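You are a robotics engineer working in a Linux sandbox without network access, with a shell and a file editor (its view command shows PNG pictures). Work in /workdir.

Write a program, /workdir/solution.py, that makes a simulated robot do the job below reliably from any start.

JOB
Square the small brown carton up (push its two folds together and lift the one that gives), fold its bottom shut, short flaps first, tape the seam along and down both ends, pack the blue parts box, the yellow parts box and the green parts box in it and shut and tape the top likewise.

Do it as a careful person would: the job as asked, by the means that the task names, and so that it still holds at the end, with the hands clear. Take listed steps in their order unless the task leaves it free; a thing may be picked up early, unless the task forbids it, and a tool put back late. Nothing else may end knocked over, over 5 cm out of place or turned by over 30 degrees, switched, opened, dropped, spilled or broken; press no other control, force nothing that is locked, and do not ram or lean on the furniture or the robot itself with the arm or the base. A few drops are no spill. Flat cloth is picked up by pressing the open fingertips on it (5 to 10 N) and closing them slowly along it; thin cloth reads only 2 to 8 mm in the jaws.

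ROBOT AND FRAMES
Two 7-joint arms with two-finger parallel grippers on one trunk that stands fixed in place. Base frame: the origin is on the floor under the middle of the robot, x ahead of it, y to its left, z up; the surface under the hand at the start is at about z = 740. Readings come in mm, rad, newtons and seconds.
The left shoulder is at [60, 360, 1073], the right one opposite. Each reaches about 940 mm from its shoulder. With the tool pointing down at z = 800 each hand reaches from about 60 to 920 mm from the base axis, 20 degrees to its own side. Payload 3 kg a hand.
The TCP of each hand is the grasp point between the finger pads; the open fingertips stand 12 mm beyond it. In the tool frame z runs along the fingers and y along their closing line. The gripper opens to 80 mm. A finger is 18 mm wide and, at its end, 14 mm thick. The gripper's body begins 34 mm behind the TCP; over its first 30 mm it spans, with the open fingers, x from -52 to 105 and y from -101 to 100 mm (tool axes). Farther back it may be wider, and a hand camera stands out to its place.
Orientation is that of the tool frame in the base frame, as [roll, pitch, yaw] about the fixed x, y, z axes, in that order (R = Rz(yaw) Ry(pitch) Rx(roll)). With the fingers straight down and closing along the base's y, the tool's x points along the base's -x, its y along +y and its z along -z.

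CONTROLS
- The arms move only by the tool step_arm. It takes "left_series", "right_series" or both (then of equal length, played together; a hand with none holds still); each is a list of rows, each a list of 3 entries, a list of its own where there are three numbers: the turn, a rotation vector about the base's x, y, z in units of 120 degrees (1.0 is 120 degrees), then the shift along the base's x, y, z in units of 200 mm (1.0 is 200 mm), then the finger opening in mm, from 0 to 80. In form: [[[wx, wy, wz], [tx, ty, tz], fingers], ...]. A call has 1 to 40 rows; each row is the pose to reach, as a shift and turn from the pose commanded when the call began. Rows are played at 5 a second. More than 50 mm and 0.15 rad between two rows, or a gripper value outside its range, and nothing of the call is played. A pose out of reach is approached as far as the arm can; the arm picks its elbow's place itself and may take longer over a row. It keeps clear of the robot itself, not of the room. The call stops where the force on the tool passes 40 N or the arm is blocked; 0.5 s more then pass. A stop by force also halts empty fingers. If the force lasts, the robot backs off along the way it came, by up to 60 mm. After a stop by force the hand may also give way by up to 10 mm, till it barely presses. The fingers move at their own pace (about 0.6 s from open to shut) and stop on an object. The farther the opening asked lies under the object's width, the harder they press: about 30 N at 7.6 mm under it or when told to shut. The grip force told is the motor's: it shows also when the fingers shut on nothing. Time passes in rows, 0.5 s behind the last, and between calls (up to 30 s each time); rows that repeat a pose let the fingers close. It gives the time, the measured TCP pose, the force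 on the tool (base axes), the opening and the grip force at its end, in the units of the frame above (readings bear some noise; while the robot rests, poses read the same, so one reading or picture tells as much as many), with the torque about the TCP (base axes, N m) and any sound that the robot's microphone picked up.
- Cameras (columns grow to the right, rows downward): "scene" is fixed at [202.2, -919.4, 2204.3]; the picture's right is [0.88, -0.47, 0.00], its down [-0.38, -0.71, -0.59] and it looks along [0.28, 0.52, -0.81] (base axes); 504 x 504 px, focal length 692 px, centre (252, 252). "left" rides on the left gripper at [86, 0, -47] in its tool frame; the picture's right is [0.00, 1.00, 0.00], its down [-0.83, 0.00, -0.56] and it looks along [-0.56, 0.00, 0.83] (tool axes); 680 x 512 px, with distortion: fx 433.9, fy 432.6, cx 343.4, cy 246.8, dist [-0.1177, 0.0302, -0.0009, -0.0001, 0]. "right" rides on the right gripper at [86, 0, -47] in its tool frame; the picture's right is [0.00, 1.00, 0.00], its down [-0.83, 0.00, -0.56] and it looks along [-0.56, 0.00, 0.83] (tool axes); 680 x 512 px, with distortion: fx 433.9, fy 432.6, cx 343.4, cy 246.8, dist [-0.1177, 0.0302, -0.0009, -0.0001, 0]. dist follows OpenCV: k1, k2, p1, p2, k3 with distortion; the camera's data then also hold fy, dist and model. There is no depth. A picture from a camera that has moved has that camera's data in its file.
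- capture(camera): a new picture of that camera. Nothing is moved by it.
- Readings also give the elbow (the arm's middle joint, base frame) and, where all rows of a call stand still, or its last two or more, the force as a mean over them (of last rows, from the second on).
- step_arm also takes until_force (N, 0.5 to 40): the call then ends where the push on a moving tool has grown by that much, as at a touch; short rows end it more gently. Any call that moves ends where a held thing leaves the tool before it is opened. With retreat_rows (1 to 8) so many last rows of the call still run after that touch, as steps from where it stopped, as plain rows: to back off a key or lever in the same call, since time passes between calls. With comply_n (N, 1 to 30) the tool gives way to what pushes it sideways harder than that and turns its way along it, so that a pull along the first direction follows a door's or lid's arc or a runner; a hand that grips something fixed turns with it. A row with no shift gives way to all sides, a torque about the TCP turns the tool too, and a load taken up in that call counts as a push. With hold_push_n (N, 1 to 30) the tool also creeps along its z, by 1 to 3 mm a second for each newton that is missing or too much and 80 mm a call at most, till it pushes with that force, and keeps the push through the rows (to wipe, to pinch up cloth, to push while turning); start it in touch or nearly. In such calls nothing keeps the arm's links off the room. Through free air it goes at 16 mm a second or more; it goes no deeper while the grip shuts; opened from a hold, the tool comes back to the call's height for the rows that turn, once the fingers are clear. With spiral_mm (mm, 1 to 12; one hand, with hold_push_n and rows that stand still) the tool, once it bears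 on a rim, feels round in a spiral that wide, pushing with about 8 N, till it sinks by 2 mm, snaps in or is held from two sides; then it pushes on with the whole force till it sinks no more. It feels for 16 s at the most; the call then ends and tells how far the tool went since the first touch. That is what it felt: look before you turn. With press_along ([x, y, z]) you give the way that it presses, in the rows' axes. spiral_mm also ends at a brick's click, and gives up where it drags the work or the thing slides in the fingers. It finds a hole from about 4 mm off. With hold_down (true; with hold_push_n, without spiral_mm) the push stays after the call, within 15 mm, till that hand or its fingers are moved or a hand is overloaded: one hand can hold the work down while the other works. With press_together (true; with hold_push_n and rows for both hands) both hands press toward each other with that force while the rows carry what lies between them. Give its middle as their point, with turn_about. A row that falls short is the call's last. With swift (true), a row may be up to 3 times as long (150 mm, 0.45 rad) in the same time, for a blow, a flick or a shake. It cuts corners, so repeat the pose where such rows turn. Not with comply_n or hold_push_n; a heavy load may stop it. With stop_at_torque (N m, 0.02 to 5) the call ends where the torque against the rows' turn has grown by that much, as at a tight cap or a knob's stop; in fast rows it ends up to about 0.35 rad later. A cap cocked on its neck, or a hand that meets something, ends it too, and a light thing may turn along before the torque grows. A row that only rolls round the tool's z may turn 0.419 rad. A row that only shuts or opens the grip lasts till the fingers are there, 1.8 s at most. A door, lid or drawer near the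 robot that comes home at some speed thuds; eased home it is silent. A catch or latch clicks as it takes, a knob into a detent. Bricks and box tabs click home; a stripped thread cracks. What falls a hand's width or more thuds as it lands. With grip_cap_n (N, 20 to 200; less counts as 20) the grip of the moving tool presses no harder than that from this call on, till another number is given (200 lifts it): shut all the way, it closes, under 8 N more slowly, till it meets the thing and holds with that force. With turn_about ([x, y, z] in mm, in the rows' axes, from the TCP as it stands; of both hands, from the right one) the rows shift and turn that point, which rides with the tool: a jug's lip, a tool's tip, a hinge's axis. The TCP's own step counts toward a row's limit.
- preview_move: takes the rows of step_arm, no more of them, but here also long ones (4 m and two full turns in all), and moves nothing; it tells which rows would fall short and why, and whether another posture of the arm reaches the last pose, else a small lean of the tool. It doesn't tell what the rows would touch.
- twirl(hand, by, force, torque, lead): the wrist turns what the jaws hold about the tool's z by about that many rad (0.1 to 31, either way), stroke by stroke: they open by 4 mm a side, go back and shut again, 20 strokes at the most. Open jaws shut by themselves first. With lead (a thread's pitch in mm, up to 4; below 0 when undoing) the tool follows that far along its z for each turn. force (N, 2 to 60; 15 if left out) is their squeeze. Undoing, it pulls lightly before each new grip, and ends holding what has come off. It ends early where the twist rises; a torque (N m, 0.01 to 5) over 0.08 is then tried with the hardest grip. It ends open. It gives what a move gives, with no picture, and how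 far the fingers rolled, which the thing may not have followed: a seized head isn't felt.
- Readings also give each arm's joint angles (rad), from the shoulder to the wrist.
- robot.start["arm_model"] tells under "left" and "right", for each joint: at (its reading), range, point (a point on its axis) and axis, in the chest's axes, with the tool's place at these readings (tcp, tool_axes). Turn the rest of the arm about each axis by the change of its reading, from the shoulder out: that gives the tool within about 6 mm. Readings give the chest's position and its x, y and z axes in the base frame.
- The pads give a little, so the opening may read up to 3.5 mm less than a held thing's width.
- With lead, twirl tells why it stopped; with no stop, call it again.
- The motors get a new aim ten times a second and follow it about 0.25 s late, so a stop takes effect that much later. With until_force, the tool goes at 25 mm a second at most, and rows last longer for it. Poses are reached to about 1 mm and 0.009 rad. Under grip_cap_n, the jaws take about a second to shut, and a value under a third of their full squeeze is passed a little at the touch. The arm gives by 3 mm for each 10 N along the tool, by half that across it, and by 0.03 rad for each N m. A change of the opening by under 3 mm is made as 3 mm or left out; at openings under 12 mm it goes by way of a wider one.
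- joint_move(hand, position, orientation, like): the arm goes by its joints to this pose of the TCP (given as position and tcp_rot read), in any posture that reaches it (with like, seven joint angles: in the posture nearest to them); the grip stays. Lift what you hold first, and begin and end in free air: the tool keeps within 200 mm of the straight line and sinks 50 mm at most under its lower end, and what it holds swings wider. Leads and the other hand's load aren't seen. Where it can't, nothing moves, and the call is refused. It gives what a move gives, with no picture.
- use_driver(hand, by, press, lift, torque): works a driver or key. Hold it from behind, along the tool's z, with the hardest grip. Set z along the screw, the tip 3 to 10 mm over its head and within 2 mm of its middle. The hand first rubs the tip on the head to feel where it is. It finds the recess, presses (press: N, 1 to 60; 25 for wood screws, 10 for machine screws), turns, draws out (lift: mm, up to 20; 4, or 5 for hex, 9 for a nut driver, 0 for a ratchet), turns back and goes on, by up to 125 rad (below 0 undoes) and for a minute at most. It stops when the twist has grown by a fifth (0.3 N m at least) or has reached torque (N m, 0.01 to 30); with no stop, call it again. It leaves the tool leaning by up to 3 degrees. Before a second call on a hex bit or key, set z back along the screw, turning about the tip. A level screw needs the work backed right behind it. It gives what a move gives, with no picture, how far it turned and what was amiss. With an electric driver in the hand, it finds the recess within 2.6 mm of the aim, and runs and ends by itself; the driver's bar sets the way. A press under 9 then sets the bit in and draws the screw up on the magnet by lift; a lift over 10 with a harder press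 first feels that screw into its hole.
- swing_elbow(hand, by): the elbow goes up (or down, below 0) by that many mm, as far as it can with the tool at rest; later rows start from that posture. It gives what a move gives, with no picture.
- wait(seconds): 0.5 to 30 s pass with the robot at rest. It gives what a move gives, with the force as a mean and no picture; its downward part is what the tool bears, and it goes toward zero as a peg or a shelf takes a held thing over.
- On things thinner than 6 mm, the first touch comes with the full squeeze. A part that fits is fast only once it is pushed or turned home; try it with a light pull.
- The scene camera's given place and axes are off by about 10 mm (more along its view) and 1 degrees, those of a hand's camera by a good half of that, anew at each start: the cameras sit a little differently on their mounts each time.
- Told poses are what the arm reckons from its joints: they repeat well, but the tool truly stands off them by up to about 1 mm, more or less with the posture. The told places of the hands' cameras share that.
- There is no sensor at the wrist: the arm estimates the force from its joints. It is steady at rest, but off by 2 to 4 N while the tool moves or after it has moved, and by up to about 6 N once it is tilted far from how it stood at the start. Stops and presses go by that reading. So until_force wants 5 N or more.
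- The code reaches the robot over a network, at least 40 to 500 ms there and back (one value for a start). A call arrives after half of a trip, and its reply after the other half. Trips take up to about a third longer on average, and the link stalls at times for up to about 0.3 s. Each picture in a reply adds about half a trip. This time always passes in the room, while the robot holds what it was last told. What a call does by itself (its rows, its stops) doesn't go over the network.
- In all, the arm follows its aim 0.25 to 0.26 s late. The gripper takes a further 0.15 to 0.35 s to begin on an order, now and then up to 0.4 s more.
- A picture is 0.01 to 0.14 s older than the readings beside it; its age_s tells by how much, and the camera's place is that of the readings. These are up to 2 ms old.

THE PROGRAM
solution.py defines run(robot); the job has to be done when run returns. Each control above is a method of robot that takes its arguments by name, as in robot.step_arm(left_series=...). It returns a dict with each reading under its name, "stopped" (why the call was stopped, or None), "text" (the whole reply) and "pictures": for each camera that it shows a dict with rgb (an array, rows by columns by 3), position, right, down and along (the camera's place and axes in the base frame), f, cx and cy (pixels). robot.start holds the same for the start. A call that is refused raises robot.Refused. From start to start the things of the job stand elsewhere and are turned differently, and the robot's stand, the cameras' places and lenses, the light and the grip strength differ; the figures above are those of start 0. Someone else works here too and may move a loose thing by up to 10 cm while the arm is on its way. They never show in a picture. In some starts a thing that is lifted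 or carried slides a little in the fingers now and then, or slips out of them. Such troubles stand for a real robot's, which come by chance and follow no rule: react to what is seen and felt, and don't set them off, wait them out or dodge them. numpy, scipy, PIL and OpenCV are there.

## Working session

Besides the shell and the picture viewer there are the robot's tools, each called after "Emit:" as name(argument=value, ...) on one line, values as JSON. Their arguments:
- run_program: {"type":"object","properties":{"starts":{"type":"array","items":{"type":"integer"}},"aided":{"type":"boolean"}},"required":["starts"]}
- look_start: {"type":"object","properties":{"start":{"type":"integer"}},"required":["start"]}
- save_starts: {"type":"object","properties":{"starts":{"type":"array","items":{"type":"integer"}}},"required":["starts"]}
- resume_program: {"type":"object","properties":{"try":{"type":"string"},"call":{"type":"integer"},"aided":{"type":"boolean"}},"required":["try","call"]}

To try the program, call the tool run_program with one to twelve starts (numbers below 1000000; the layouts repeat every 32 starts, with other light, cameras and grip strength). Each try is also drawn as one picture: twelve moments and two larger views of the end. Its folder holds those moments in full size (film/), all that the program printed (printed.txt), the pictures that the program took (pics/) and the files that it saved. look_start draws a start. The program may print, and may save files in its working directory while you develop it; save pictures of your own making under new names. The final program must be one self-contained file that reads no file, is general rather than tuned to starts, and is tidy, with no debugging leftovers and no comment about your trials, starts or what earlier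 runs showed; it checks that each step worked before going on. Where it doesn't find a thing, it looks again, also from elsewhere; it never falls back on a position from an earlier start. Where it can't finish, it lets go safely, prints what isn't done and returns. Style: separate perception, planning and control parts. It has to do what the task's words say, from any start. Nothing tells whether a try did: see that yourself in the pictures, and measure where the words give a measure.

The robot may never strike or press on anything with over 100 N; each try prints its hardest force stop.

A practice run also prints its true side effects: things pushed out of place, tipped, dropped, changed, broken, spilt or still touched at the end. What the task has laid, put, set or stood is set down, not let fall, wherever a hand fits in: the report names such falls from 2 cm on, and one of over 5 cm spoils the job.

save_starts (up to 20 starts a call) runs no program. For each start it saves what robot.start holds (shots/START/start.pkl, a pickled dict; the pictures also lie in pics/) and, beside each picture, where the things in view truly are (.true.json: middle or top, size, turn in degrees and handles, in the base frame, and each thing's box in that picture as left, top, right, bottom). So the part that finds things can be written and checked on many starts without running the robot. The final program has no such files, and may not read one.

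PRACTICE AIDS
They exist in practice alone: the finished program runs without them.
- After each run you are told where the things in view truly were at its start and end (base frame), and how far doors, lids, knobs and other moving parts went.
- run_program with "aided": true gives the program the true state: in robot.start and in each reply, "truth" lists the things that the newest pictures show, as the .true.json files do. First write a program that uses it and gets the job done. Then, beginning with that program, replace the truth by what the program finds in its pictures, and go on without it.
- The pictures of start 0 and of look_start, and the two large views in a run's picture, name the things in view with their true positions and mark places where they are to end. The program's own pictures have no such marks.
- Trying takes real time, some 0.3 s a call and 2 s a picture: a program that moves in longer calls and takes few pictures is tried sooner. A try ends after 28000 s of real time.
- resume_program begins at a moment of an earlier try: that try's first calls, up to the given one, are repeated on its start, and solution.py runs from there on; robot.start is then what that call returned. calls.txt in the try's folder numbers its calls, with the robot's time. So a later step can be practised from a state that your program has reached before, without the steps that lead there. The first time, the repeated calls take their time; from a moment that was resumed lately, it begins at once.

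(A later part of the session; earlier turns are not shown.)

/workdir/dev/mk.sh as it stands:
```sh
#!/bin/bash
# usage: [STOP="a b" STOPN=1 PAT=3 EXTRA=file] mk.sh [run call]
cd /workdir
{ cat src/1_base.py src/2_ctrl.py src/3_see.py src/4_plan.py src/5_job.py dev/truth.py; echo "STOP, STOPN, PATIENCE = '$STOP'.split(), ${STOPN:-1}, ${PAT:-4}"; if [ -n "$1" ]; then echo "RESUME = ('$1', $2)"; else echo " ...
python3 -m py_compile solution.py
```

```bash
cd /workdir; sed -n 361,700p src/5_job.py
```

```text
        """Shut the fingers on the gun's handle, `back` from the usual place. False if the gun has been moved."""
        arms, pose = self.arms, lambda above: handle_pose(self.gun, back, above)
        arms.opening['right'] = 60
        arms.move(right=[arms.aim['right'] + max(pose(170).p[2] - arms.aim['right'].p[2], 0) * Z, pose(170)])
        if not self.see_gun():
            return False
        gun = self.gun
        arms.move(right=pose(45), step=35)
        if not self.see_gun():
            return False
        self.gun = gun
        arms.move(right=pose(0), step=25)
        self.put_down = self.open_gun_hand
        if abs(arms.grip('right', 0) - GUN_HANDLE[gun.tipped % 2]) > 3:
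            raise Trouble('the tape gun is not in the fingers')
        return True

    def open_gun_hand(self):
        self.put_down = None
        self.arms.grip('right', 55)

    def release_gun(self, place):
        self.open_gun_hand()
        self.arms.move(right=self.arms.aim['right'] + 170 * Z)
        found = self.find_gun_near(place)
        if found is None:
            raise Trouble('the tape gun is not where it was put')
        self.gun = found

    def slide_gun(self, place):
        """Slide the gun over the table by the end of its handle, which is nearer to the robot."""
        if self.grasp_gun(85):
            self.arms.move(right=handle_pose(place, 85), step=10, swing=3, rest=1, touching=True)
            self.release_gun(place)

    def right_gun(self):
        """Slide a gun that has fallen over to where it has room, and roll it back by a quarter turn."""
        righting = Righting(self.gun, gun_rest(self.gun_home))
        self.park(*HANDS)
        if self.grasp_gun(righting.back):
            self.arms.move(right=righting.way, step=10, swing=3, rest=1, touching=True)
            self.gun, self.unsure = righting.end, True
            self.open_gun_hand()
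            self.arms.move(right=righting.way_off, step=8)
            self.park('right')

    def take_gun(self):
        self.arms.move(right=Pose((600, -430, 1080), spin=-20))
        for _ in range(6):
            if gun_in_reach(self.gun) is not self.gun:
                self.slide_gun(gun_in_reach(self.gun))
            elif self.grasp_gun(0):
                along = self.gun.local(self.arms.measured('right').p)[0]
                self.gun_hold, self.put_down = GunHold(handle_widths(*self.eyes.look('right')), along), self.put_gun
                return self.arms.move(right=[self.gun.pose((0, 0, 80)), GUN_WAITS], step=25)
        raise Trouble('the tape gun does not stay where it is')

    def see_gun_hold(self):
        """See how the gun sits in the fingers by now. False if it has sagged too far to work with."""
        hold = self.gun_hold
        found = gun_sag(*self.eyes.look('right'), self.arms.measured('right'), hold.widths)
        sag, hold.shift[2] = found or (MOST_SAG, hold.shift[2])
        hold.sag = min(sag, MOST_SAG)
        return sag < MOST_SAG

    def put_gun(self):
        arms, place = self.arms, gun_rest(self.gun_home)
        over = lambda above: self.gun_hold.hand_poses(handle_pose(place, 0, above))
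        if arms.gap('right') < GUN_HANDLE[0] / 2:
            raise Slip('the tape gun has slipped out')
        if np.linalg.norm(arms.aim['right'].swing) > 20:
            arms.move(right=[arms.aim['right'] + 100 * Z, GUN_WAITS + 130 * Z, GUN_WAITS], step=25, swing=5)
        for above in (110, 50):
            self.see_gun_hold()
            arms.move(right=over(above), step=25, swing=6)
        arms.move(right=over(-1), step=4, rest=1, touching=True, until_force=20)
        self.release_gun(place)

    def gun_place(self):
        return self.gun_home if RIM_UPRIGHT in self.taped else gun_rest(self.gun_home)

    def gun_is_in_place(self):
        if self.gun_home is None:
            return True
        gun, place = self.gun, self.gun_place()
        return np.linalg.norm(gun.p - place.p) < 22 and abs(wrap(gun.yaw - place.yaw)) < 12 and not gun.tipped

    def return_gun(self):
        self.park(*HANDS)
        self.slide_gun(self.gun_place())

    def lay_tape(self):
        arms, carton, hold, done = self.arms, self.carton, self.gun_hold, [TAPE_START]

        def roll(*marks):
            arms.move(right=hold.hand_poses(*gun_way(carton, [done[-1], *marks])), rest=1, touching=True)
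            done.extend(marks)

        def bear_down():
            for _ in range(5):
                missing = SEAM_GIVE - arms.lag('right')[2]
                if abs(missing) < 1:
                    return
                hold.shift[0] += missing
                roll()
            raise Trouble('the roller does not bear on the seam')

        start = gun_way(carton, done)[0]
        arms.move(right=[GUN_COMES, start + 130 * Z, start], step=25, swing=5, rest=1)
        if not self.see_gun_hold():
            raise Trouble('the tape gun does not sit right in the fingers')
        roll(UP_FAR_WALL[0])
        roll(*UP_FAR_WALL[1:])
        roll(*OVER_FAR_CORNER)
        bear_down()
        roll(SEAM_MIDDLE)
        bear_down()
        arms.move(left=long_hold_pose(carton, 30) + 30 * carton.R[:, 1], step=10)
        arms.move(left=[Pose.leaning(carton.points((170, 130, 110)), 0, 25, -150),
                        side_hold_pose(carton, 70), side_hold_pose(carton, 15)])
        arms.move(left=side_hold_pose(carton, -12), step=5, rest=1, touching=True)
        roll(SEAM_END)
        roll(*OVER_NEAR_CORNER, DOWN_NEAR_WALL[0])
        roll(*DOWN_NEAR_WALL[1:])
        self.just_taped = True
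        roll(*TEAR_OFF)
        arms.move(right=[arms.aim['right'] + vec(0, -60, 130), GUN_LEAVES, GUN_WAITS], step=30, swing=6)
        arms.move(left=[side_hold_pose(carton, 20), side_hold_pose(carton, 120) + 60 * carton.R[:, 0]], step=15)

    def inspect_tape(self):
        """See that the flaps stay shut by themselves, and that the tape runs along the seam and down both ends."""
        arms, self.just_taped = self.arms, False
        self.park(*HANDS)
        self.watch(*HANDS)
        views = self.eyes.look(*HANDS)
        carton = fit_carton(views, self.carton.with_flaps(SHUT))[1]
        if carton is None:
            raise Trouble('the flaps have not stayed shut')
        self.carton = carton
        if not tape_shows(views, carton, SEAM_SPOTS):
            raise Trouble('the tape does not cover the whole seam')
        self.park('left')
        for end in (-1, 1):
            way = tail_view_way(carton, end)
            arms.move(right=way)
            views = self.eyes.look('right')
            arms.move(right=way[-2::-1])
            if not tape_shows(views, carton, tail_spots(end)):
                raise Trouble('the tape does not reach down both ends')
        self.taped.add(carton.p[2])

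    # ---- Turning over ----

    def turn_over(self):
        """Clamp the carton between both hands, roll it over and stand it on its taped bottom."""
        arms, goal = self.arms, station(RIM_UPRIGHT)
        self.arrange(turning_planner(self.clutter, self.carton), dict.fromkeys(COLOURS, 2))
        self.park(*HANDS)
        centre, yaw = self.carton.p - CLAMP_DEPTH * Z, self.carton.yaw
        aloft, down = vec(*goal.p[:2], 940), goal.p + (CLAMP_DEPTH - WALL_HEIGHT) * Z
        self.clamp(centre, yaw)
        for way in (raising_way(centre, yaw, aloft, goal.yaw), rolling_way(aloft, goal.yaw)):
            self.check_clamp()
            arms.move(**way, rest=1, touching=True)
        self.carton = goal
        self.check_clamp()
        arms.move(**lowering_way(aloft, down + 15 * Z, goal.yaw), rest=1, touching=True)
        arms.move(**clamp_poses(down - Z, goal.yaw, 180), step=3, rest=1, touching=True)
        self.put_down = None
        arms.move(**clamp_poses(down, goal.yaw, 180, 15), step=4)
        arms.move(**together([clamp_poses(down + up * Z, goal.yaw, 180, clear) for up, clear in ((50, 45), (210, 70))]))
        self.see_carton(*HANDS)
        arms.move(left=PARKED['left'] + 20 * Z, right=Pose((600, -380, 1100), spin=-60))
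        self.park(*HANDS)

    def clamp(self, centre, yaw):
        arms, wide = self.arms, clamp_poses(centre + 130 * Z, yaw, 0, 70)
        arms.move(left=[80, Pose((560, 200, 1100), spin=-60), wide['left']],
                  right=[0, Pose((620, -450, 1080)), wide['right']])
        self.check_carton(*HANDS)
        closing_in = [clamp_poses(centre + up * Z, yaw, 0, clear) for up, clear in ((60, 25), (0, 12))]
        arms.move(**together(closing_in), step=20)
        arms.move(**clamp_poses(centre, yaw, 0), step=4, rest=2, touching=True)
        self.put_down = self.lower_clamp

    def check_clamp(self):
        across = unit(self.arms.aim['left'].p - self.arms.aim['right'].p)
        if (self.arms.lag('left') - self.arms.lag('right')) @ across < CLAMP_SQUEEZE:
            raise Trouble('the carton is not between the hands')

    def lower_clamp(self):
        aims, self.put_down = self.arms.aim, None
        self.arms.move(**{hand: aims[hand] + min(TABLE + 85 - aims[hand].p[2], 0) * Z for hand in HANDS},
                       step=5, touching=True, until_force=6)
        self.arms.move(**{hand: aims[hand] + -25 * aims[hand].R[:, 2] for hand in HANDS}, step=5)

    # ---- The parts boxes ----

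    def arrange(self, planner, allowed):
        """Move parts boxes until none needs more steps to be packed than it is allowed."""
        for _ in range(8):
            moves = planner.plan(self.boxes, allowed)
            if not moves:
                return
            for colour, kind, hand, goal in moves:
                move_box = self.drag_box if kind == 'drag' else self.lift_box
                if not move_box(colour, hand, goal, planner):
                    break
        raise Trouble('the parts boxes do not stay where they are put')

    def approach(self, hand, colour, pose_at, heights):
        """Come down over a parts box, with a look at each height. True if it has stayed where it was."""
        for above in heights:
            pose = pose_at(self.boxes[colour], above)
            if above == heights[0]:
                self.hover(hand, pose)
            else:
                self.arms.move(**{hand: pose}, step=35)
            if not self.see_box(hand, colour):
                return False
        return True

    def pick(self, hand, colour, planner):
        arms, box = self.arms, self.boxes[colour]
        spin = planner.spin(hand, box)
        grasp = lambda box, above=0: grasp_pose(box, spin + wrap(box.yaw - spin, 180), above)
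        arms.opening[hand] = box.size[1] + 14
        if np.isnan(spin) or not self.approach(hand, colour, grasp, (130, 35)):
            return False
        taken = grasp(self.boxes[colour])
        arms.move(**{hand: taken}, step=12, rest=1)

        def put_back():
            self.set_box(hand, taken, box.size)

        self.put_down = put_back
        arms.grip(hand, 0)
        self.check_hold(hand, box.size)
        return True

    def check_hold(self, hand, size):
        if abs(self.arms.gap(hand) - size[1]) > 5:
            raise Trouble('the parts box is not in the fingers')

    def set_box(self, hand, pose, size):
        arms, self.put_down = self.arms, None
        if arms.gap(hand) < 20:
            return
        if np.linalg.norm(arms.aim[hand].p - pose.p) > 30:
            arms.move(**{hand: self.high_way(hand, pose + 15 * Z)}, step=30)
        arms.move(**{hand: pose + -0.5 * Z}, step=4, rest=1, touching=True)
        arms.grip(hand, size[1] + 14)
        arms.move(**{hand: pose + 130 * Z})

    def lift_box(self, colour, hand, goal, planner):
        arms = self.arms
        if not self.pick(hand, colour, planner):
            return False
        start, end = arms.aim[hand], grasp_pose(goal, planner.spin(hand, goal))
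        between = [start.blend(end, share) for share in np.linspace(0, 1, 20)]
        cramped = min(planner.tall.around(pose.p, np.array(pose.spin), HAND_OUTLINE) for pose in between) < 3
        up = (self.headroom() - start.p[2] if cramped else 60) * Z
        arms.move(**{hand: [start + up, end + up, end + 15 * Z]}, step=30)
        self.check_hold(hand, goal.size)
        self.set_box(hand, end, goal.size)
        self.boxes[colour] = goal
        return self.see_box(hand, colour)

    def drag_box(self, colour, hand, goal, planner):
        arms, start = self.arms, self.boxes[colour]
        pose = planner.drag_poses(start).get(hand)

        def over(box, above):
            return pose + (box.p - start.p + above * Z - 0.5 * max(above - 12, 0) * pose.R[:, 2] * (1, 1, 0))

        arms.opening[hand] = 0.0
        if pose is None or not self.approach(hand, colour, over, (110, 12)):
            return False
        box = self.boxes[colour]
        arms.move(**{hand: over(box, -4.5)}, step=4, rest=1, touching=True)
        arms.move(**{hand: over(goal, -4.5) + 3 * unit(goal.p - box.p)}, step=9, rest=1, touching=True)
        arms.move(**{hand: [over(goal, 12), over(goal, 110)]}, step=30)
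        self.boxes[colour] = goal
        return self.see_box(hand, colour)

    def pack(self):
        """Lay the next parts box in the carton: the first two go to its ends, the last one between them."""
        arms, colour, end = self.arms, next(iter(self.boxes)), (0, -1, 1)[len(self.boxes) - 1]
        planner = packing_planner(self.clutter, self.carton)
        self.arrange(planner, {colour: 0})
        if not self.pick('right', colour, planner):
            return
        size, (along, roll) = self.boxes[colour].size, PACKING[end]
        rest = CARD + (size[2] - GRASP_DEPTH) * cos(roll) + size[1] / 2 * sin(abs(roll)) + 2.7 * (end < 0)
        arms.move(right=self.high_way('right', packing_pose(self.carton, 285, roll, roll)), step=30)
        self.watch('left')
        self.check_hold('right', size)
        carton = self.see_carton(*HANDS, load=[held_box_blocks(arms.measured('right'), size)])
        arms.move(right=packing_pose(carton, 245, roll, roll))
        way = [packing_pose(carton, 110, roll, roll), packing_pose(carton, rest + 14, along, roll)]
        if arms.move(right=way, step=5, rest=1, touching=True, until_force=10):
            raise Trouble('something is in the way in the carton')
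        arms.move(right=packing_pose(carton, rest - 1, along, roll), step=3, rest=1, touching=True, until_force=8)
        self.put_down = None
        arms.grip('right', size[1] + 16)
        arms.move(right=packing_pose(carton, rest + 36, along - 4 * end, roll), step=10, touching=True)
        if end:
            self.push_to_end(end)
        way_out = [packing_pose(carton, height, 0, 0) for height in (85, 250)]
        arms.move(right=[*way_out, inside_view_pose(carton)], step=20)
        self.look_inside()
        if colour in self.boxes:
            raise Trouble(f'the {colour} parts box is not in the carton')
        self.see_carton(*HANDS)

    def push_to_end(self, end):
        """Go down beside the box that was just laid in, and shove it to the carton's end by opening the fingers."""
        arms, carton, beside = self.arms, self.carton, PACKING[-end]
        arms.move(right=[0, packing_pose(carton, 78, *beside)], step=8, swing=4, rest=2, touching=True)
        arms.move(right=packing_pose(carton, 52, *beside), step=6, touching=True)
        way = [packing_pose(carton, 48, 4 * -end, 3), packing_pose(carton, 42, 9 * end, 2)]
        way += [item for opening in range(10, 81, 10) for item in (opening, way[-1])]
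        arms.move(right=way, step=5, swing=3, rest=2, touching=True)


def run(robot):
    Job(robot).run()
```

```bash
cd /workdir; cat dev/harness2.py; STOP=tape_seam PAT=3 EXTRA=dev/x7.py dev/mk.sh; tail -12 solution.py
```

```text
import builtins, sys, traceback
_log = None
def print(*a, **k):
    global _log
    if _log is None: _log = open('log.txt', 'w')
    builtins.print(*a, file=_log, flush=True)
    if a and str(a[0]).startswith(('Trouble', 'Not done', 'Done', '!')): builtins.print(f'[{ST["n"]}]', str(' '.join(map(str, a)))[:200])
ST = dict(n=0, last={}, hist={}, sounds='')
class Counted:
    def __init__(s, robot): s.robot = robot
    def __getattr__(s, k):
        v = getattr(s.robot, k)
        if k in ('start', 'Refused') or not callable(v): return v
        def f(**kw):
            r = v(**kw); ST['n'] += 1
            if k == 'capture': r['pictures'][kw['camera']]['truth'] = r.get('truth')
            return r
        return f
def caller():
    f = sys._getframe(2); names = []
    while f:
        if f.f_code.co_qualname.startswith('Job.') and f.f_code.co_name not in ('run', '<lambda>', '<genexpr>'): names.append((f.f_code.co_name, f.f_lineno))
        f = f.f_back
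    return names or [('?', 0)]
def wrapm(cls, name):
    def deco(g):
        old = getattr(cls, name); setattr(cls, name, lambda s, *a, **k: g(old, s, *a, **k))
    return deco
Arms.force = lambda s, hand: np.array(s.reading[hand + '_contact_force'], float)
@wrapm(Arms, '_play')
def _(old, a, rows, options):
    c = caller()
    try: return old(a, rows, options)
    finally:
        job = ST['job']; R = job.carton.R if job.carton else np.eye(3); heard = a.reading.get('heard') or ''
        big = [h for h in HANDS if h in rows and (np.abs(a.lag(h)).max() > 1.6 or np.abs(a.force(h)).max() > 5.5)]
        if big or heard or a.reading['stopped'] or c[0][0] in ('grip', 'roll'):
            print(f"  [{ST['n']}] {c[0][0]}:{c[0][1]}", *[f"| {h[0]} lag{a.lag(h) @ R} F{a.force(h) @ R} g{a.gap(h):.1f}" for h in rows], heard, str(a.reading['stopped'] or '')[:60],
                  f"j4={a.joints('right')[3]:.2f}" if c[0][0] == 'roll' else '')
        for x in a.reading.get('truth') or []:
            for h in rows:
                if x['name'].endswith(('parts box', 'tape gun')) and 15 < a.gap(h) < 56 and a.opening[h] == 0:
                    m = a.measured(h); p = (np.array(x['centre'], float) - m.p) @ m.R
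                    if np.linalg.norm(p) < (45 if 'box' in x['name'] else 140): print(f"    [{ST['n']}] inhand {c[0][0]} {x['name'][:5]} c{p}", f"h{(np.array(x['handles'][0]) - m.p) @ m.R}" if x.get('handles') else '', f"tilt {x.get('tilt')} g{a.gap(h):.1f} z{m.p[2]:.0f}")
        if 'left the tool' in str(a.reading['stopped']): print('! slip at', [a.measured(h).p.round() for h in rows], c[:2], heard)
        if 'thud' in str(heard): print('! thud in', c[:2])
@wrapm(Eyes, 'look')
def _(old, e, *hands, **k):
    views = old(e, *hands, **k); c = caller(); tag = next((n for n, _ in c if n not in ('see_carton', 'check_carton', 'see_box', 'approach', 'look_inside', 'see_gun', 'find_gun_near')), '?').replace('_', '') + ('C' if c[0][0] == 'check_carton' else '')
    for i, (h, v) in enumerate(zip(hands, views)):
        n = ST['n'] - len(hands) + i + 1; v.name = f'v{n:03d}_{tag}_{h[0]}'
        pickle.dump(dict(pic=v.source[0], way=v.source[2], truth=v.source[0]['truth'], cam=h, tag=tag, reading={k: x for k, x in e.arms.reading.items() if k.startswith(('left', 'right'))}), open(v.name + '.pkl', 'wb'))
    for name, x in truths(views).items():
        if name.endswith(('parts box', 'tape gun')):
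            p = np.array(x['centre'], float); held = [h for h in HANDS if np.linalg.norm(e.arms.measured(h).p - p) < (40 if 'box' in name else 120) and 15 < e.arms.gap(h) < 56]
            if held:
                m = e.arms.measured(held[0]); print(f"    HELD {tag} {name[:5]} c{(p - m.p) @ m.R}", f"h{(np.array(x['handles'][0]) - m.p) @ m.R}" if x.get('handles') else '', f"tilt {x.get('tilt')} g{e.arms.gap(held[0]):.1f}"); ST['last'].pop(name, None)
            else:
                if name in ST['last'] and np.linalg.norm(p - ST['last'][name]) > 15 and not (tag == 'dragbox' and c[0][0] == 'see_box' and c[1][0] != 'approach') and p[2] < 765.5 + 20 * ('gun' in name) and name.split()[0] in (*ST['job'].boxes, 'red') and tag not in ('pack', 'releasegun'):
                    print(f"! moved {name[:6]} {ST['last'][name]} -> {p} tilt {x.get('tilt')} in {tag}")
                ST['last'][name] = p
    return views
def truths(views): return things_of([dict(truth=v.source[0].get('truth')) for v in views])
def info(): r = INFO[:]; INFO.clear(); return r if len(r) < 5 else r[:2] + [f'{len(r)} more']
def wrapf(g):
    old = globals()[g.__name__[1:]]
    def f(*a, **k):
        t = time.time(); r = old(*a, **k); g(r, time.time() - t, *a, **k); return r
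    globals()[g.__name__[1:]] = f
@wrapf
def _fit_carton(r, t, views, guess, loose=None):
    c = r[1]; T = truths(views); rim = guess.p[2]; err = ''
    if c is not None and T:
        f = true_front(T) if rim == TABLE else true_standing(T, c)
        op = next((T[k]['now'] for k in ('C left wall', 'C right wall') if k in T), np.nan); fl = np.array([T.get(f"C {w} {'top' if rim == RIM_UPRIGHT else 'bottom'} flap", {}).get('now', np.nan) for w in ('front', 'left', 'back', 'right')])
        if rim == RIM_UPRIGHT: fl = fl[[0, 3, 2, 1]]; op = 180 - op
        if f is not None:
            e = np.r_[f.local(c.p)[:2], c.yaw - f.yaw, c.opening - op]; err = f"err{e} {(c.flaps - fl).round()}" + (' BAD' if np.abs(e[:3]).max() > 4 else '')
    print(f"    [{ST['n']}] CARTON {caller()[0][0]}", 'None' if c is None else f'{c.p} {c.yaw:.1f} op{c.opening:.1f} {c.flaps.round()}', err, *info(), f'{t:.1f}s', flaps_text(T) if c is None else '')
def inner(): return any(sys._getframe(k).f_code.co_name in ('find_box', 'find_gun') for k in (3, 4))
def say_box(b, t, views, colour):
    x = truths(views).get(colour + ' parts box'); e = b and x and np.r_[b.p[:2] - x['centre'][:2], wrap(b.yaw - x['yaw'], 180)]
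    print(f"    [{ST['n']}] BOX {colour}", b and f'{b.p} {b.yaw:.0f} {b.size[2]:.0f}', 'err', e, 'BAD' * bool(e is not None and np.abs(e).max() > 4), *info(), f'{t:.1f}s', x and b is None and (x['centre'], x['tilt']) or '')
def say_gun(g, t, views):
    T = truths(views); x = true_gun(T); print(f"    [{ST['n']}] GUN", fr(g), g and g.tipped, 'err', g and x and np.r_[x.local(g.p)[:2], g.yaw - x.yaw], *info(), f'{t:.1f}s', x and T['red tape gun']['tilt'] > 2 and T['red tape gun'] or '')
@wrapf
def _box_near(r, t, views, colour, *a):
    if not inner(): say_box(r[1], t, views, colour)
@wrapf
def _find_box(b, t, views, colour): say_box(b, t, views, colour)
@wrapf
def _gun_near(r, t, views, guess):
    if not inner(): say_gun(r[1], t, views)
@wrapf
def _find_gun(g, t, views): say_gun(g, t, views)
@wrapf
def _carton_stays(r, t, views, carton):
    T = truths(views); f = true_front(T) if carton.p[2] == TABLE else true_standing(T, carton)
    print(f"    [{ST['n']}] STAYS {caller()[1][0]}", r, *info(), 'off', f and f.local(carton.p)[:2])
@wrapf
def _tape_shows(r, t, *a): print(f"    [{ST['n']}] TAPE {r:.2f}", *info())
@wrapf
def _calibrate(r, t, views, cams): print('CALIB', r, [(c.mount, c.cast.round(2).tolist()) for c in cams], f'{t:.1f}s')
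@wrapf
def _map_clutter(r, t, *a): cv2.imwrite('clutter.png', (255 - 150 * r[::-1, ::-1]).astype(np.uint8))
@wrapm(BoxPlanner, 'plan')
def _(old, p, boxes, allowed):
    t = time.time(); r = old(p, boxes, allowed)
    if r: print('  PLAN', [(str(m[0]), m[1], m[2], m[3].p[:2].round().tolist(), round(m[3].yaw)) for m in r], f'{time.time() - t:.1f}s')
    return r
def enc(v):
    if isinstance(v, (Pose, Frame, Camera, GunHold)): return ('obj', type(v).__name__, dict(v.__dict__))
    if isinstance(v, dict): return {k: enc(x) for k, x in v.items()}
    return set(v) if isinstance(v, set) else v
def dec(v):
    if isinstance(v, tuple) and v and isinstance(v[0], str) and v[0] == 'obj':
        o = object.__new__(globals()[v[1]]); o.__dict__.update(v[2])
        if v[1] == 'Frame': o = Gun(o.p, o.yaw)
        if v[1] == 'Box': o.size = next(s for s in BOX_LIES if (s == o.size).all())
        return o
    return {k: dec(x) for k, x in v.items()} if isinstance(v, dict) else v
@wrapm(Job, 'next_step')
def _(old, job):
    step = old(job); name = step.__name__ if step else 'end'
    ST['hist'][ST['n']] = enc(dict(aim=job.arms.aim, opening=dict(job.arms.opening), job={k: v for k, v in job.__dict__.items() if k not in ('arms', 'eyes', 'put_down')}, eyes={k: v for k, v in job.eyes.__dict__.items() if k not in ('robot', 'arms')}))
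    pickle.dump(ST['hist'], open('state.pkl', 'wb'))
    print(f"== {name} @{ST['n']} t={job.arms.reading['t']:.0f}")
    ST['count'] = ST.get('count', 0) + (name in STOP)
    if name in STOP and ST['count'] >= int(os.environ.get('X', STOPN)): raise SystemExit
    return step
def run(robot):
    job = ST['job'] = Job(Counted(robot))
    if RESUME:
        import glob
        ST['n'] = RESUME[1]; hist = pickle.load(open(glob.glob(f'/workdir/runs/{RESUME[0]}*/state.pkl')[0], 'rb')); ST['hist'] = {n: v for n, v in hist.items() if n <= RESUME[1]}
        st = dec(hist[RESUME[1]]); job.arms.aim, job.arms.opening = st['aim'], st['opening']; job.__dict__.update(st['job']); job.eyes.__dict__.update(st['eyes'])
    try: globals().get('experiment', Job.run)(job)
    except SystemExit: print('! stopped')
    except Exception: print('! ' + traceback.format_exc()[-220:]); print(traceback.format_exc())
@wrapf
def _gun_sag(r, t, view, hand, widths):
    g = truths([view]).get('red tape gun'); tr = ''
    if g:
        c, h = [(np.array(p, float) - hand.p) @ hand.R for p in (g['centre'], g['handles'][0])]
        tr = f'true {np.degrees(np.arctan2(c[2] - h[2], h[0] - c[0])):.1f} {h[2] + (c[2] - h[2]) * h[0] / (h[0] - c[0]):.1f} x{(c[0] + h[0]) / 2 - 7.6:.1f}'
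    print(f"    [{ST['n']}] SAG {r and np.array(r)} x{ST['job'].gun_hold.shift[0]:.1f}", tr)
    except Exception: print('! ' + traceback.format_exc()[-220:]); print(traceback.format_exc())
@wrapf
def _gun_sag(r, t, view, hand, widths):
    g = truths([view]).get('red tape gun'); tr = ''
    if g:
        c, h = [(np.array(p, float) - hand.p) @ hand.R for p in (g['centre'], g['handles'][0])]
        tr = f'true {np.degrees(np.arctan2(c[2] - h[2], h[0] - c[0])):.1f} {h[2] + (c[2] - h[2]) * h[0] / (h[0] - c[0]):.1f} x{(c[0] + h[0]) / 2 - 7.6:.1f}'
    print(f"    [{ST['n']}] SAG {r and np.array(r)} x{ST['job'].gun_hold.shift[0]:.1f}", tr)
def experiment(job):
    job.taped = {RIM_BOTTOM_UP}; job.boxes = {}; job.carton = Carton((667, -217, RIM_UPRIGHT), 81, 88, (45, 80, 45, 80))
    job.gun_home = job.gun = Gun((690, -615), 3); job.clutter = np.zeros(MAP_SHAPE, bool)
    job.run()
```

Emit:
resume_program(try="082_start221", call=389, aided=true)

```text
start 221: the program ran to its end; ended at 1006 s after 86 calls; force stops 0; side effects: none; picture: runs/089_start221/film.png
truly, at the start (base frame, mm): small brown carton middle [730.0, -150.0, 742.0], turned -90.0 degrees; blue parts box middle [608.0, 138.0, 760.0], turned -161.0 degrees; small brown carton inside top [685.0, -150.0, 828.0], turned -90.0 degrees; yellow parts box middle [747.0, 131.0, 760.0], turned -110.0 degrees; green parts box middle [893.0, 164.0, 760.0], turned -91.0 degrees; small brown carton left bottom flap middle [640.0, -115.0, 749.0], turned to 0.0 degrees (shut 90.0, open 0.0); small brown carton front bottom flap middle [636.0, -150.0, 742.0], turned to 0.0 degrees (shut 90.0, open 0.0); red button middle [640.0, 330.0, 746.0], turned -90.0 degrees; small brown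 carton back bottom flap middle [636.0, -320.0, 752.0], turned to 0.0 degrees (shut 90.0, open 0.0); cream shaft socket middle [633.0, 409.0, 750.0], turned -80.0 degrees; small brown carton left wall middle [730.0, -115.0, 749.0], turned to 2.0 degrees (shut 90.0, open 0.0); small brown carton right bottom flap middle [640.0, -355.0, 745.0], turned to -0.0 degrees (shut 90.0, open 0.0); blue upper shell middle [760.0, 310.0, 750.0], turned 5.0 degrees; small brown carton back wall middle [730.0, -320.0, 752.0], turned to 178.0 degrees (shut 90.0, open 0.0); white catch middle [699.0, 415.0, 745.0], turned -105.0 degrees; small brown carton right wall middle [730.0, -355.0, 745.0], turned to 2.0 degrees (shut 90.0, open 0.0)
truly, at the end (base frame, mm): small brown carton middle [655.0, -303.0, 792.0], turned 171.0 degrees; green parts box middle [672.0, -199.0, 763.0], turned -100.0 degrees; cream shaft socket middle [633.0, 409.0, 750.0], turned -80.0 degrees; red button middle [640.0, 330.0, 746.0], turned -90.0 degrees; yellow lock block middle [620.0, 505.0, 748.0], turned -70.0 degrees; white catch middle [699.0, 415.0, 745.0], turned -105.0 degrees; steel spring middle [695.0, 495.0, 744.0], turned -90.0 degrees; small brown carton front top flap middle [661.0, -269.0, 869.0], turned to 52.6 degrees (shut 90.0, open 0.0); red tape gun middle [721.0, -550.0, 769.0], turned 22.0 degrees; blue upper shell middle [760.0, 310.0, 750.0], turned 5.0 degrees
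truly, parts that move: small brown carton left bottom flap turns from 90 (shut) to 0 (open) degrees: 0 at the start, 0 to 89.7 on the way, 89.7 at the end; small brown carton front bottom flap turns from 90 (shut) to 0 (open) degrees: 0 at the start, 0 to 90 on the way, 90 at the end; small brown carton back bottom flap turns from 90 (shut) to 0 (open) degrees: 0 at the start, 0 to 90 on the way, 90 at the end; small brown carton left wall turns from 90 (shut) to 0 (open) degrees: 2 at the start, 2 to 89.3 on the way, 89.3 at the end; small brown carton right bottom flap turns from 90 (shut) to 0 (open) degrees: -0 at the start, -0 to 89.7 on the way, 89.7 at the end; small brown carton back wall turns from 90 (shut) to 0 (open) degrees: 178 at the start, 90.7 to 178 on the way, 90.7 at the end; small brown carton right wall turns from 90 (shut) to 0 (open) degrees: 2 at the start, 2 to 89.3 on the way, 89.3 at the end; small brown carton front top flap turns from 90 (shut) to 0 (open) degrees: 52.6 at the start, 52.6 to 52.6 on the way, 52.6 at the end
[36] ! moved red ta [ 734. -656.  767.] -> [ 616. -435.  781.] tilt 86 in lookround
[71] ! moved red ta [ 616. -435.  781.] -> [ 721. -550.  769.] tilt 0 in lookround
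[86] ! stopped
```

```bash
cd /workdir; grep -v "^    \[.*STAYS" runs/089_start221/log.txt | cut -c1-230 | head -70
```

```text
== look_round @0 t=828
CALIB True [(array([-0. , -0.5,  0. ,  3.9,  0.6,  7.4]), [0.029999999329447746, 0.17000000178813934]), (array([-0.7, -0.3,  0.4, -3.8,  0.7, -3.5]), [0.009999999776482582, 0.15000000596046448])] 4.4s
    [18] CARTON look_round [ 668.2 -218.   839.6] 80.7 op90.6 [52. 90. 53. 80.] err[-1.   0.2 -0.1 -0.1] [-0.  2.  0. -8.] (8, 0.99, 4305, 0.91) 1.8s 
    [18] GUN None None err None (0, 0.43, 1192) 0.4s {'name': 'red tape gun', 'centre': [734.0, -656.0, 767.0], 'size': [307.0, 125.0, 58.0], 'yaw': 29.0, 'tilt': 176, 'foot_top_z': [727.0, 808.0], 'handles': [[644.0, -686.0, 761.
    [18] GUN [ 694.8 -660.2  764.7] 28.8 2 err [-0.1 -2.1 -0.2] (0, 0.54, 1087) (0, 0.23, 912) 60 more 26.0s {'name': 'red tape gun', 'centre': [734.0, -656.0, 767.0], 'size': [307.0, 125.0, 58.0], 'yaw': 29.0, 'tilt': 176, 'foot_
== right_gun @21 t=884
    [23] GUN [ 697.  -657.7  764.7] 28.5 2 err [ 3.1 -0.9 -0.5] (2, 0.68, 604) 0.2s {'name': 'red tape gun', 'centre': [734.0, -656.0, 767.0], 'size': [307.0, 125.0, 58.0], 'yaw': 29.0, 'tilt': 176, 'foot_top_z': [727.0, 808.0], '
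    [25] GUN [ 695.4 -659.2  764.7] 28.3 2 err [ 1.  -1.5 -0.7] (2, 0.96, 351) 0.2s {'name': 'red tape gun', 'centre': [734.0, -656.0, 767.0], 'size': [307.0, 125.0, 58.0], 'yaw': 29.0, 'tilt': 176, 'foot_top_z': [727.0, 808.0], '
    [27] inhand grasp_gun red t c[-128.6  -17.6   -9. ] h[-35.6  -0.4  -4. ] tilt 176 g21.8 z758
    [28] inhand right_gun red t c[-129.2  -17.5   -3.8] h[-36.   -0.   -2.7] tilt 140 g21.8 z780
  [29] right_gun:1874 | r lag[ 0.5 -0.5 -0.5] F[-5.7 -1.  -3.7] g21.8   
    [29] inhand right_gun red t c[-129.1  -16.9   -3.9] h[-35.7   0.4  -2.1] tilt 90 g21.8 z786
== look_round @33 t=922
! moved red ta [ 734. -656.  767.] -> [ 616. -435.  781.] tilt 86 in lookround
    [51] CARTON look_round [ 668.2 -218.   839.6] 80.7 op90.7 [53. 87. 53. 82.] err[-1.   0.2 -0.1 -0. ] [ 0. -1.  0. -6.] (8, 0.99, 4217, 0.91) 2.2s 
    [51] GUN [ 584.9 -449.   763.5] 22.4 1 err [-1.6  0.3 -0.6] (1, 0.77, 2248) 0.4s {'name': 'red tape gun', 'centre': [616.0, -435.0, 781.0], 'size': [307.0, 125.0, 58.0], 'yaw': 23.0, 'tilt': 86, 'foot_top_z': [695.0, 868.0], '
== right_gun @54 t=951
    [56] GUN [ 581.9 -449.8  763.5] 24.1 1 err [-4.6  0.8  1.1] (1, 0.85, 540) 0.2s {'name': 'red tape gun', 'centre': [616.0, -435.0, 781.0], 'size': [307.0, 125.0, 58.0], 'yaw': 23.0, 'tilt': 86, 'foot_top_z': [695.0, 868.0], 'h
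    [58] GUN [ 583.8 -450.3  763.5] 23.3 1 err [-3.1 -0.4  0.3] (1, 0.86, 423) 0.2s {'name': 'red tape gun', 'centre': [616.0, -435.0, 781.0], 'size': [307.0, 125.0, 58.0], 'yaw': 23.0, 'tilt': 86, 'foot_top_z': [695.0, 868.0], 'h
    [60] inhand grasp_gun red t c[-81.    0.5 -21.5] h[ 9.  -0.3  9.5] tilt 87 g34.4 z760
  [61] right_gun:1874 | r lag[-0.8  0.4 -1.9] F[-1.3 -1.8 -3.9] g33.8   
    [61] inhand right_gun red t c[-82.3   0.3 -20.2] h[ 8.4 -0.1  8.1] tilt 54 g33.8 z777
  [62] open_gun_hand:1853 | r lag[-1.2 -0.1 -1.8] F[-1.5 -0.6 -0.3] g54.8   
== look_round @65 t=978
! moved red ta [ 616. -435.  781.] -> [ 721. -550.  769.] tilt 0 in lookround
    [83] CARTON look_round [ 668.1 -217.8  839.6] 80.7 op90.6 [53. 88. 53. 82.] err[-0.9  0.3 -0.1 -0.1] [ 0.  0.  0. -6.] (8, 0.99, 4203, 0.91) 2.2s 
    [83] GUN [ 692.1 -580.3  769. ] 22.6 0 err [-1.9  0.   0.6] (0, 0.99, 1527) 0.5s 
== tape_seam @86 t=1006
! stopped
```

View /workdir/runs/089_start221/film.png

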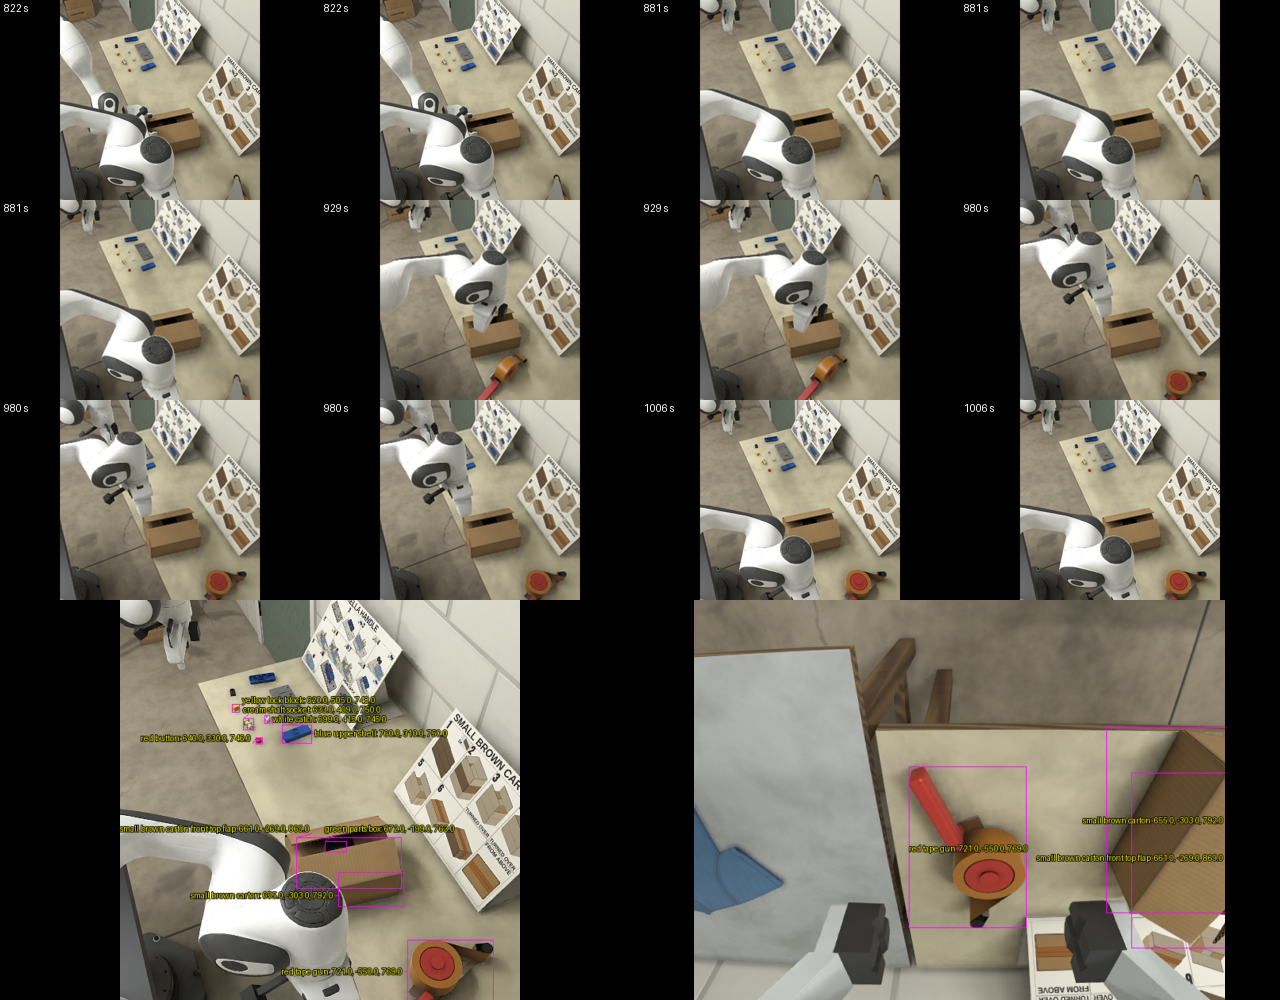

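```bash
cd /workdir; python3 dev/final.py; wc -l solution.py; cp solution.py dev/final_ctx14a.py; rm -rf dev/src_ctx14a; cp -r src dev/src_ctx14a
```

```text
unused []
2154 lines; {120: 0, 130: 0, 140: 0}
2154 solution.py
```

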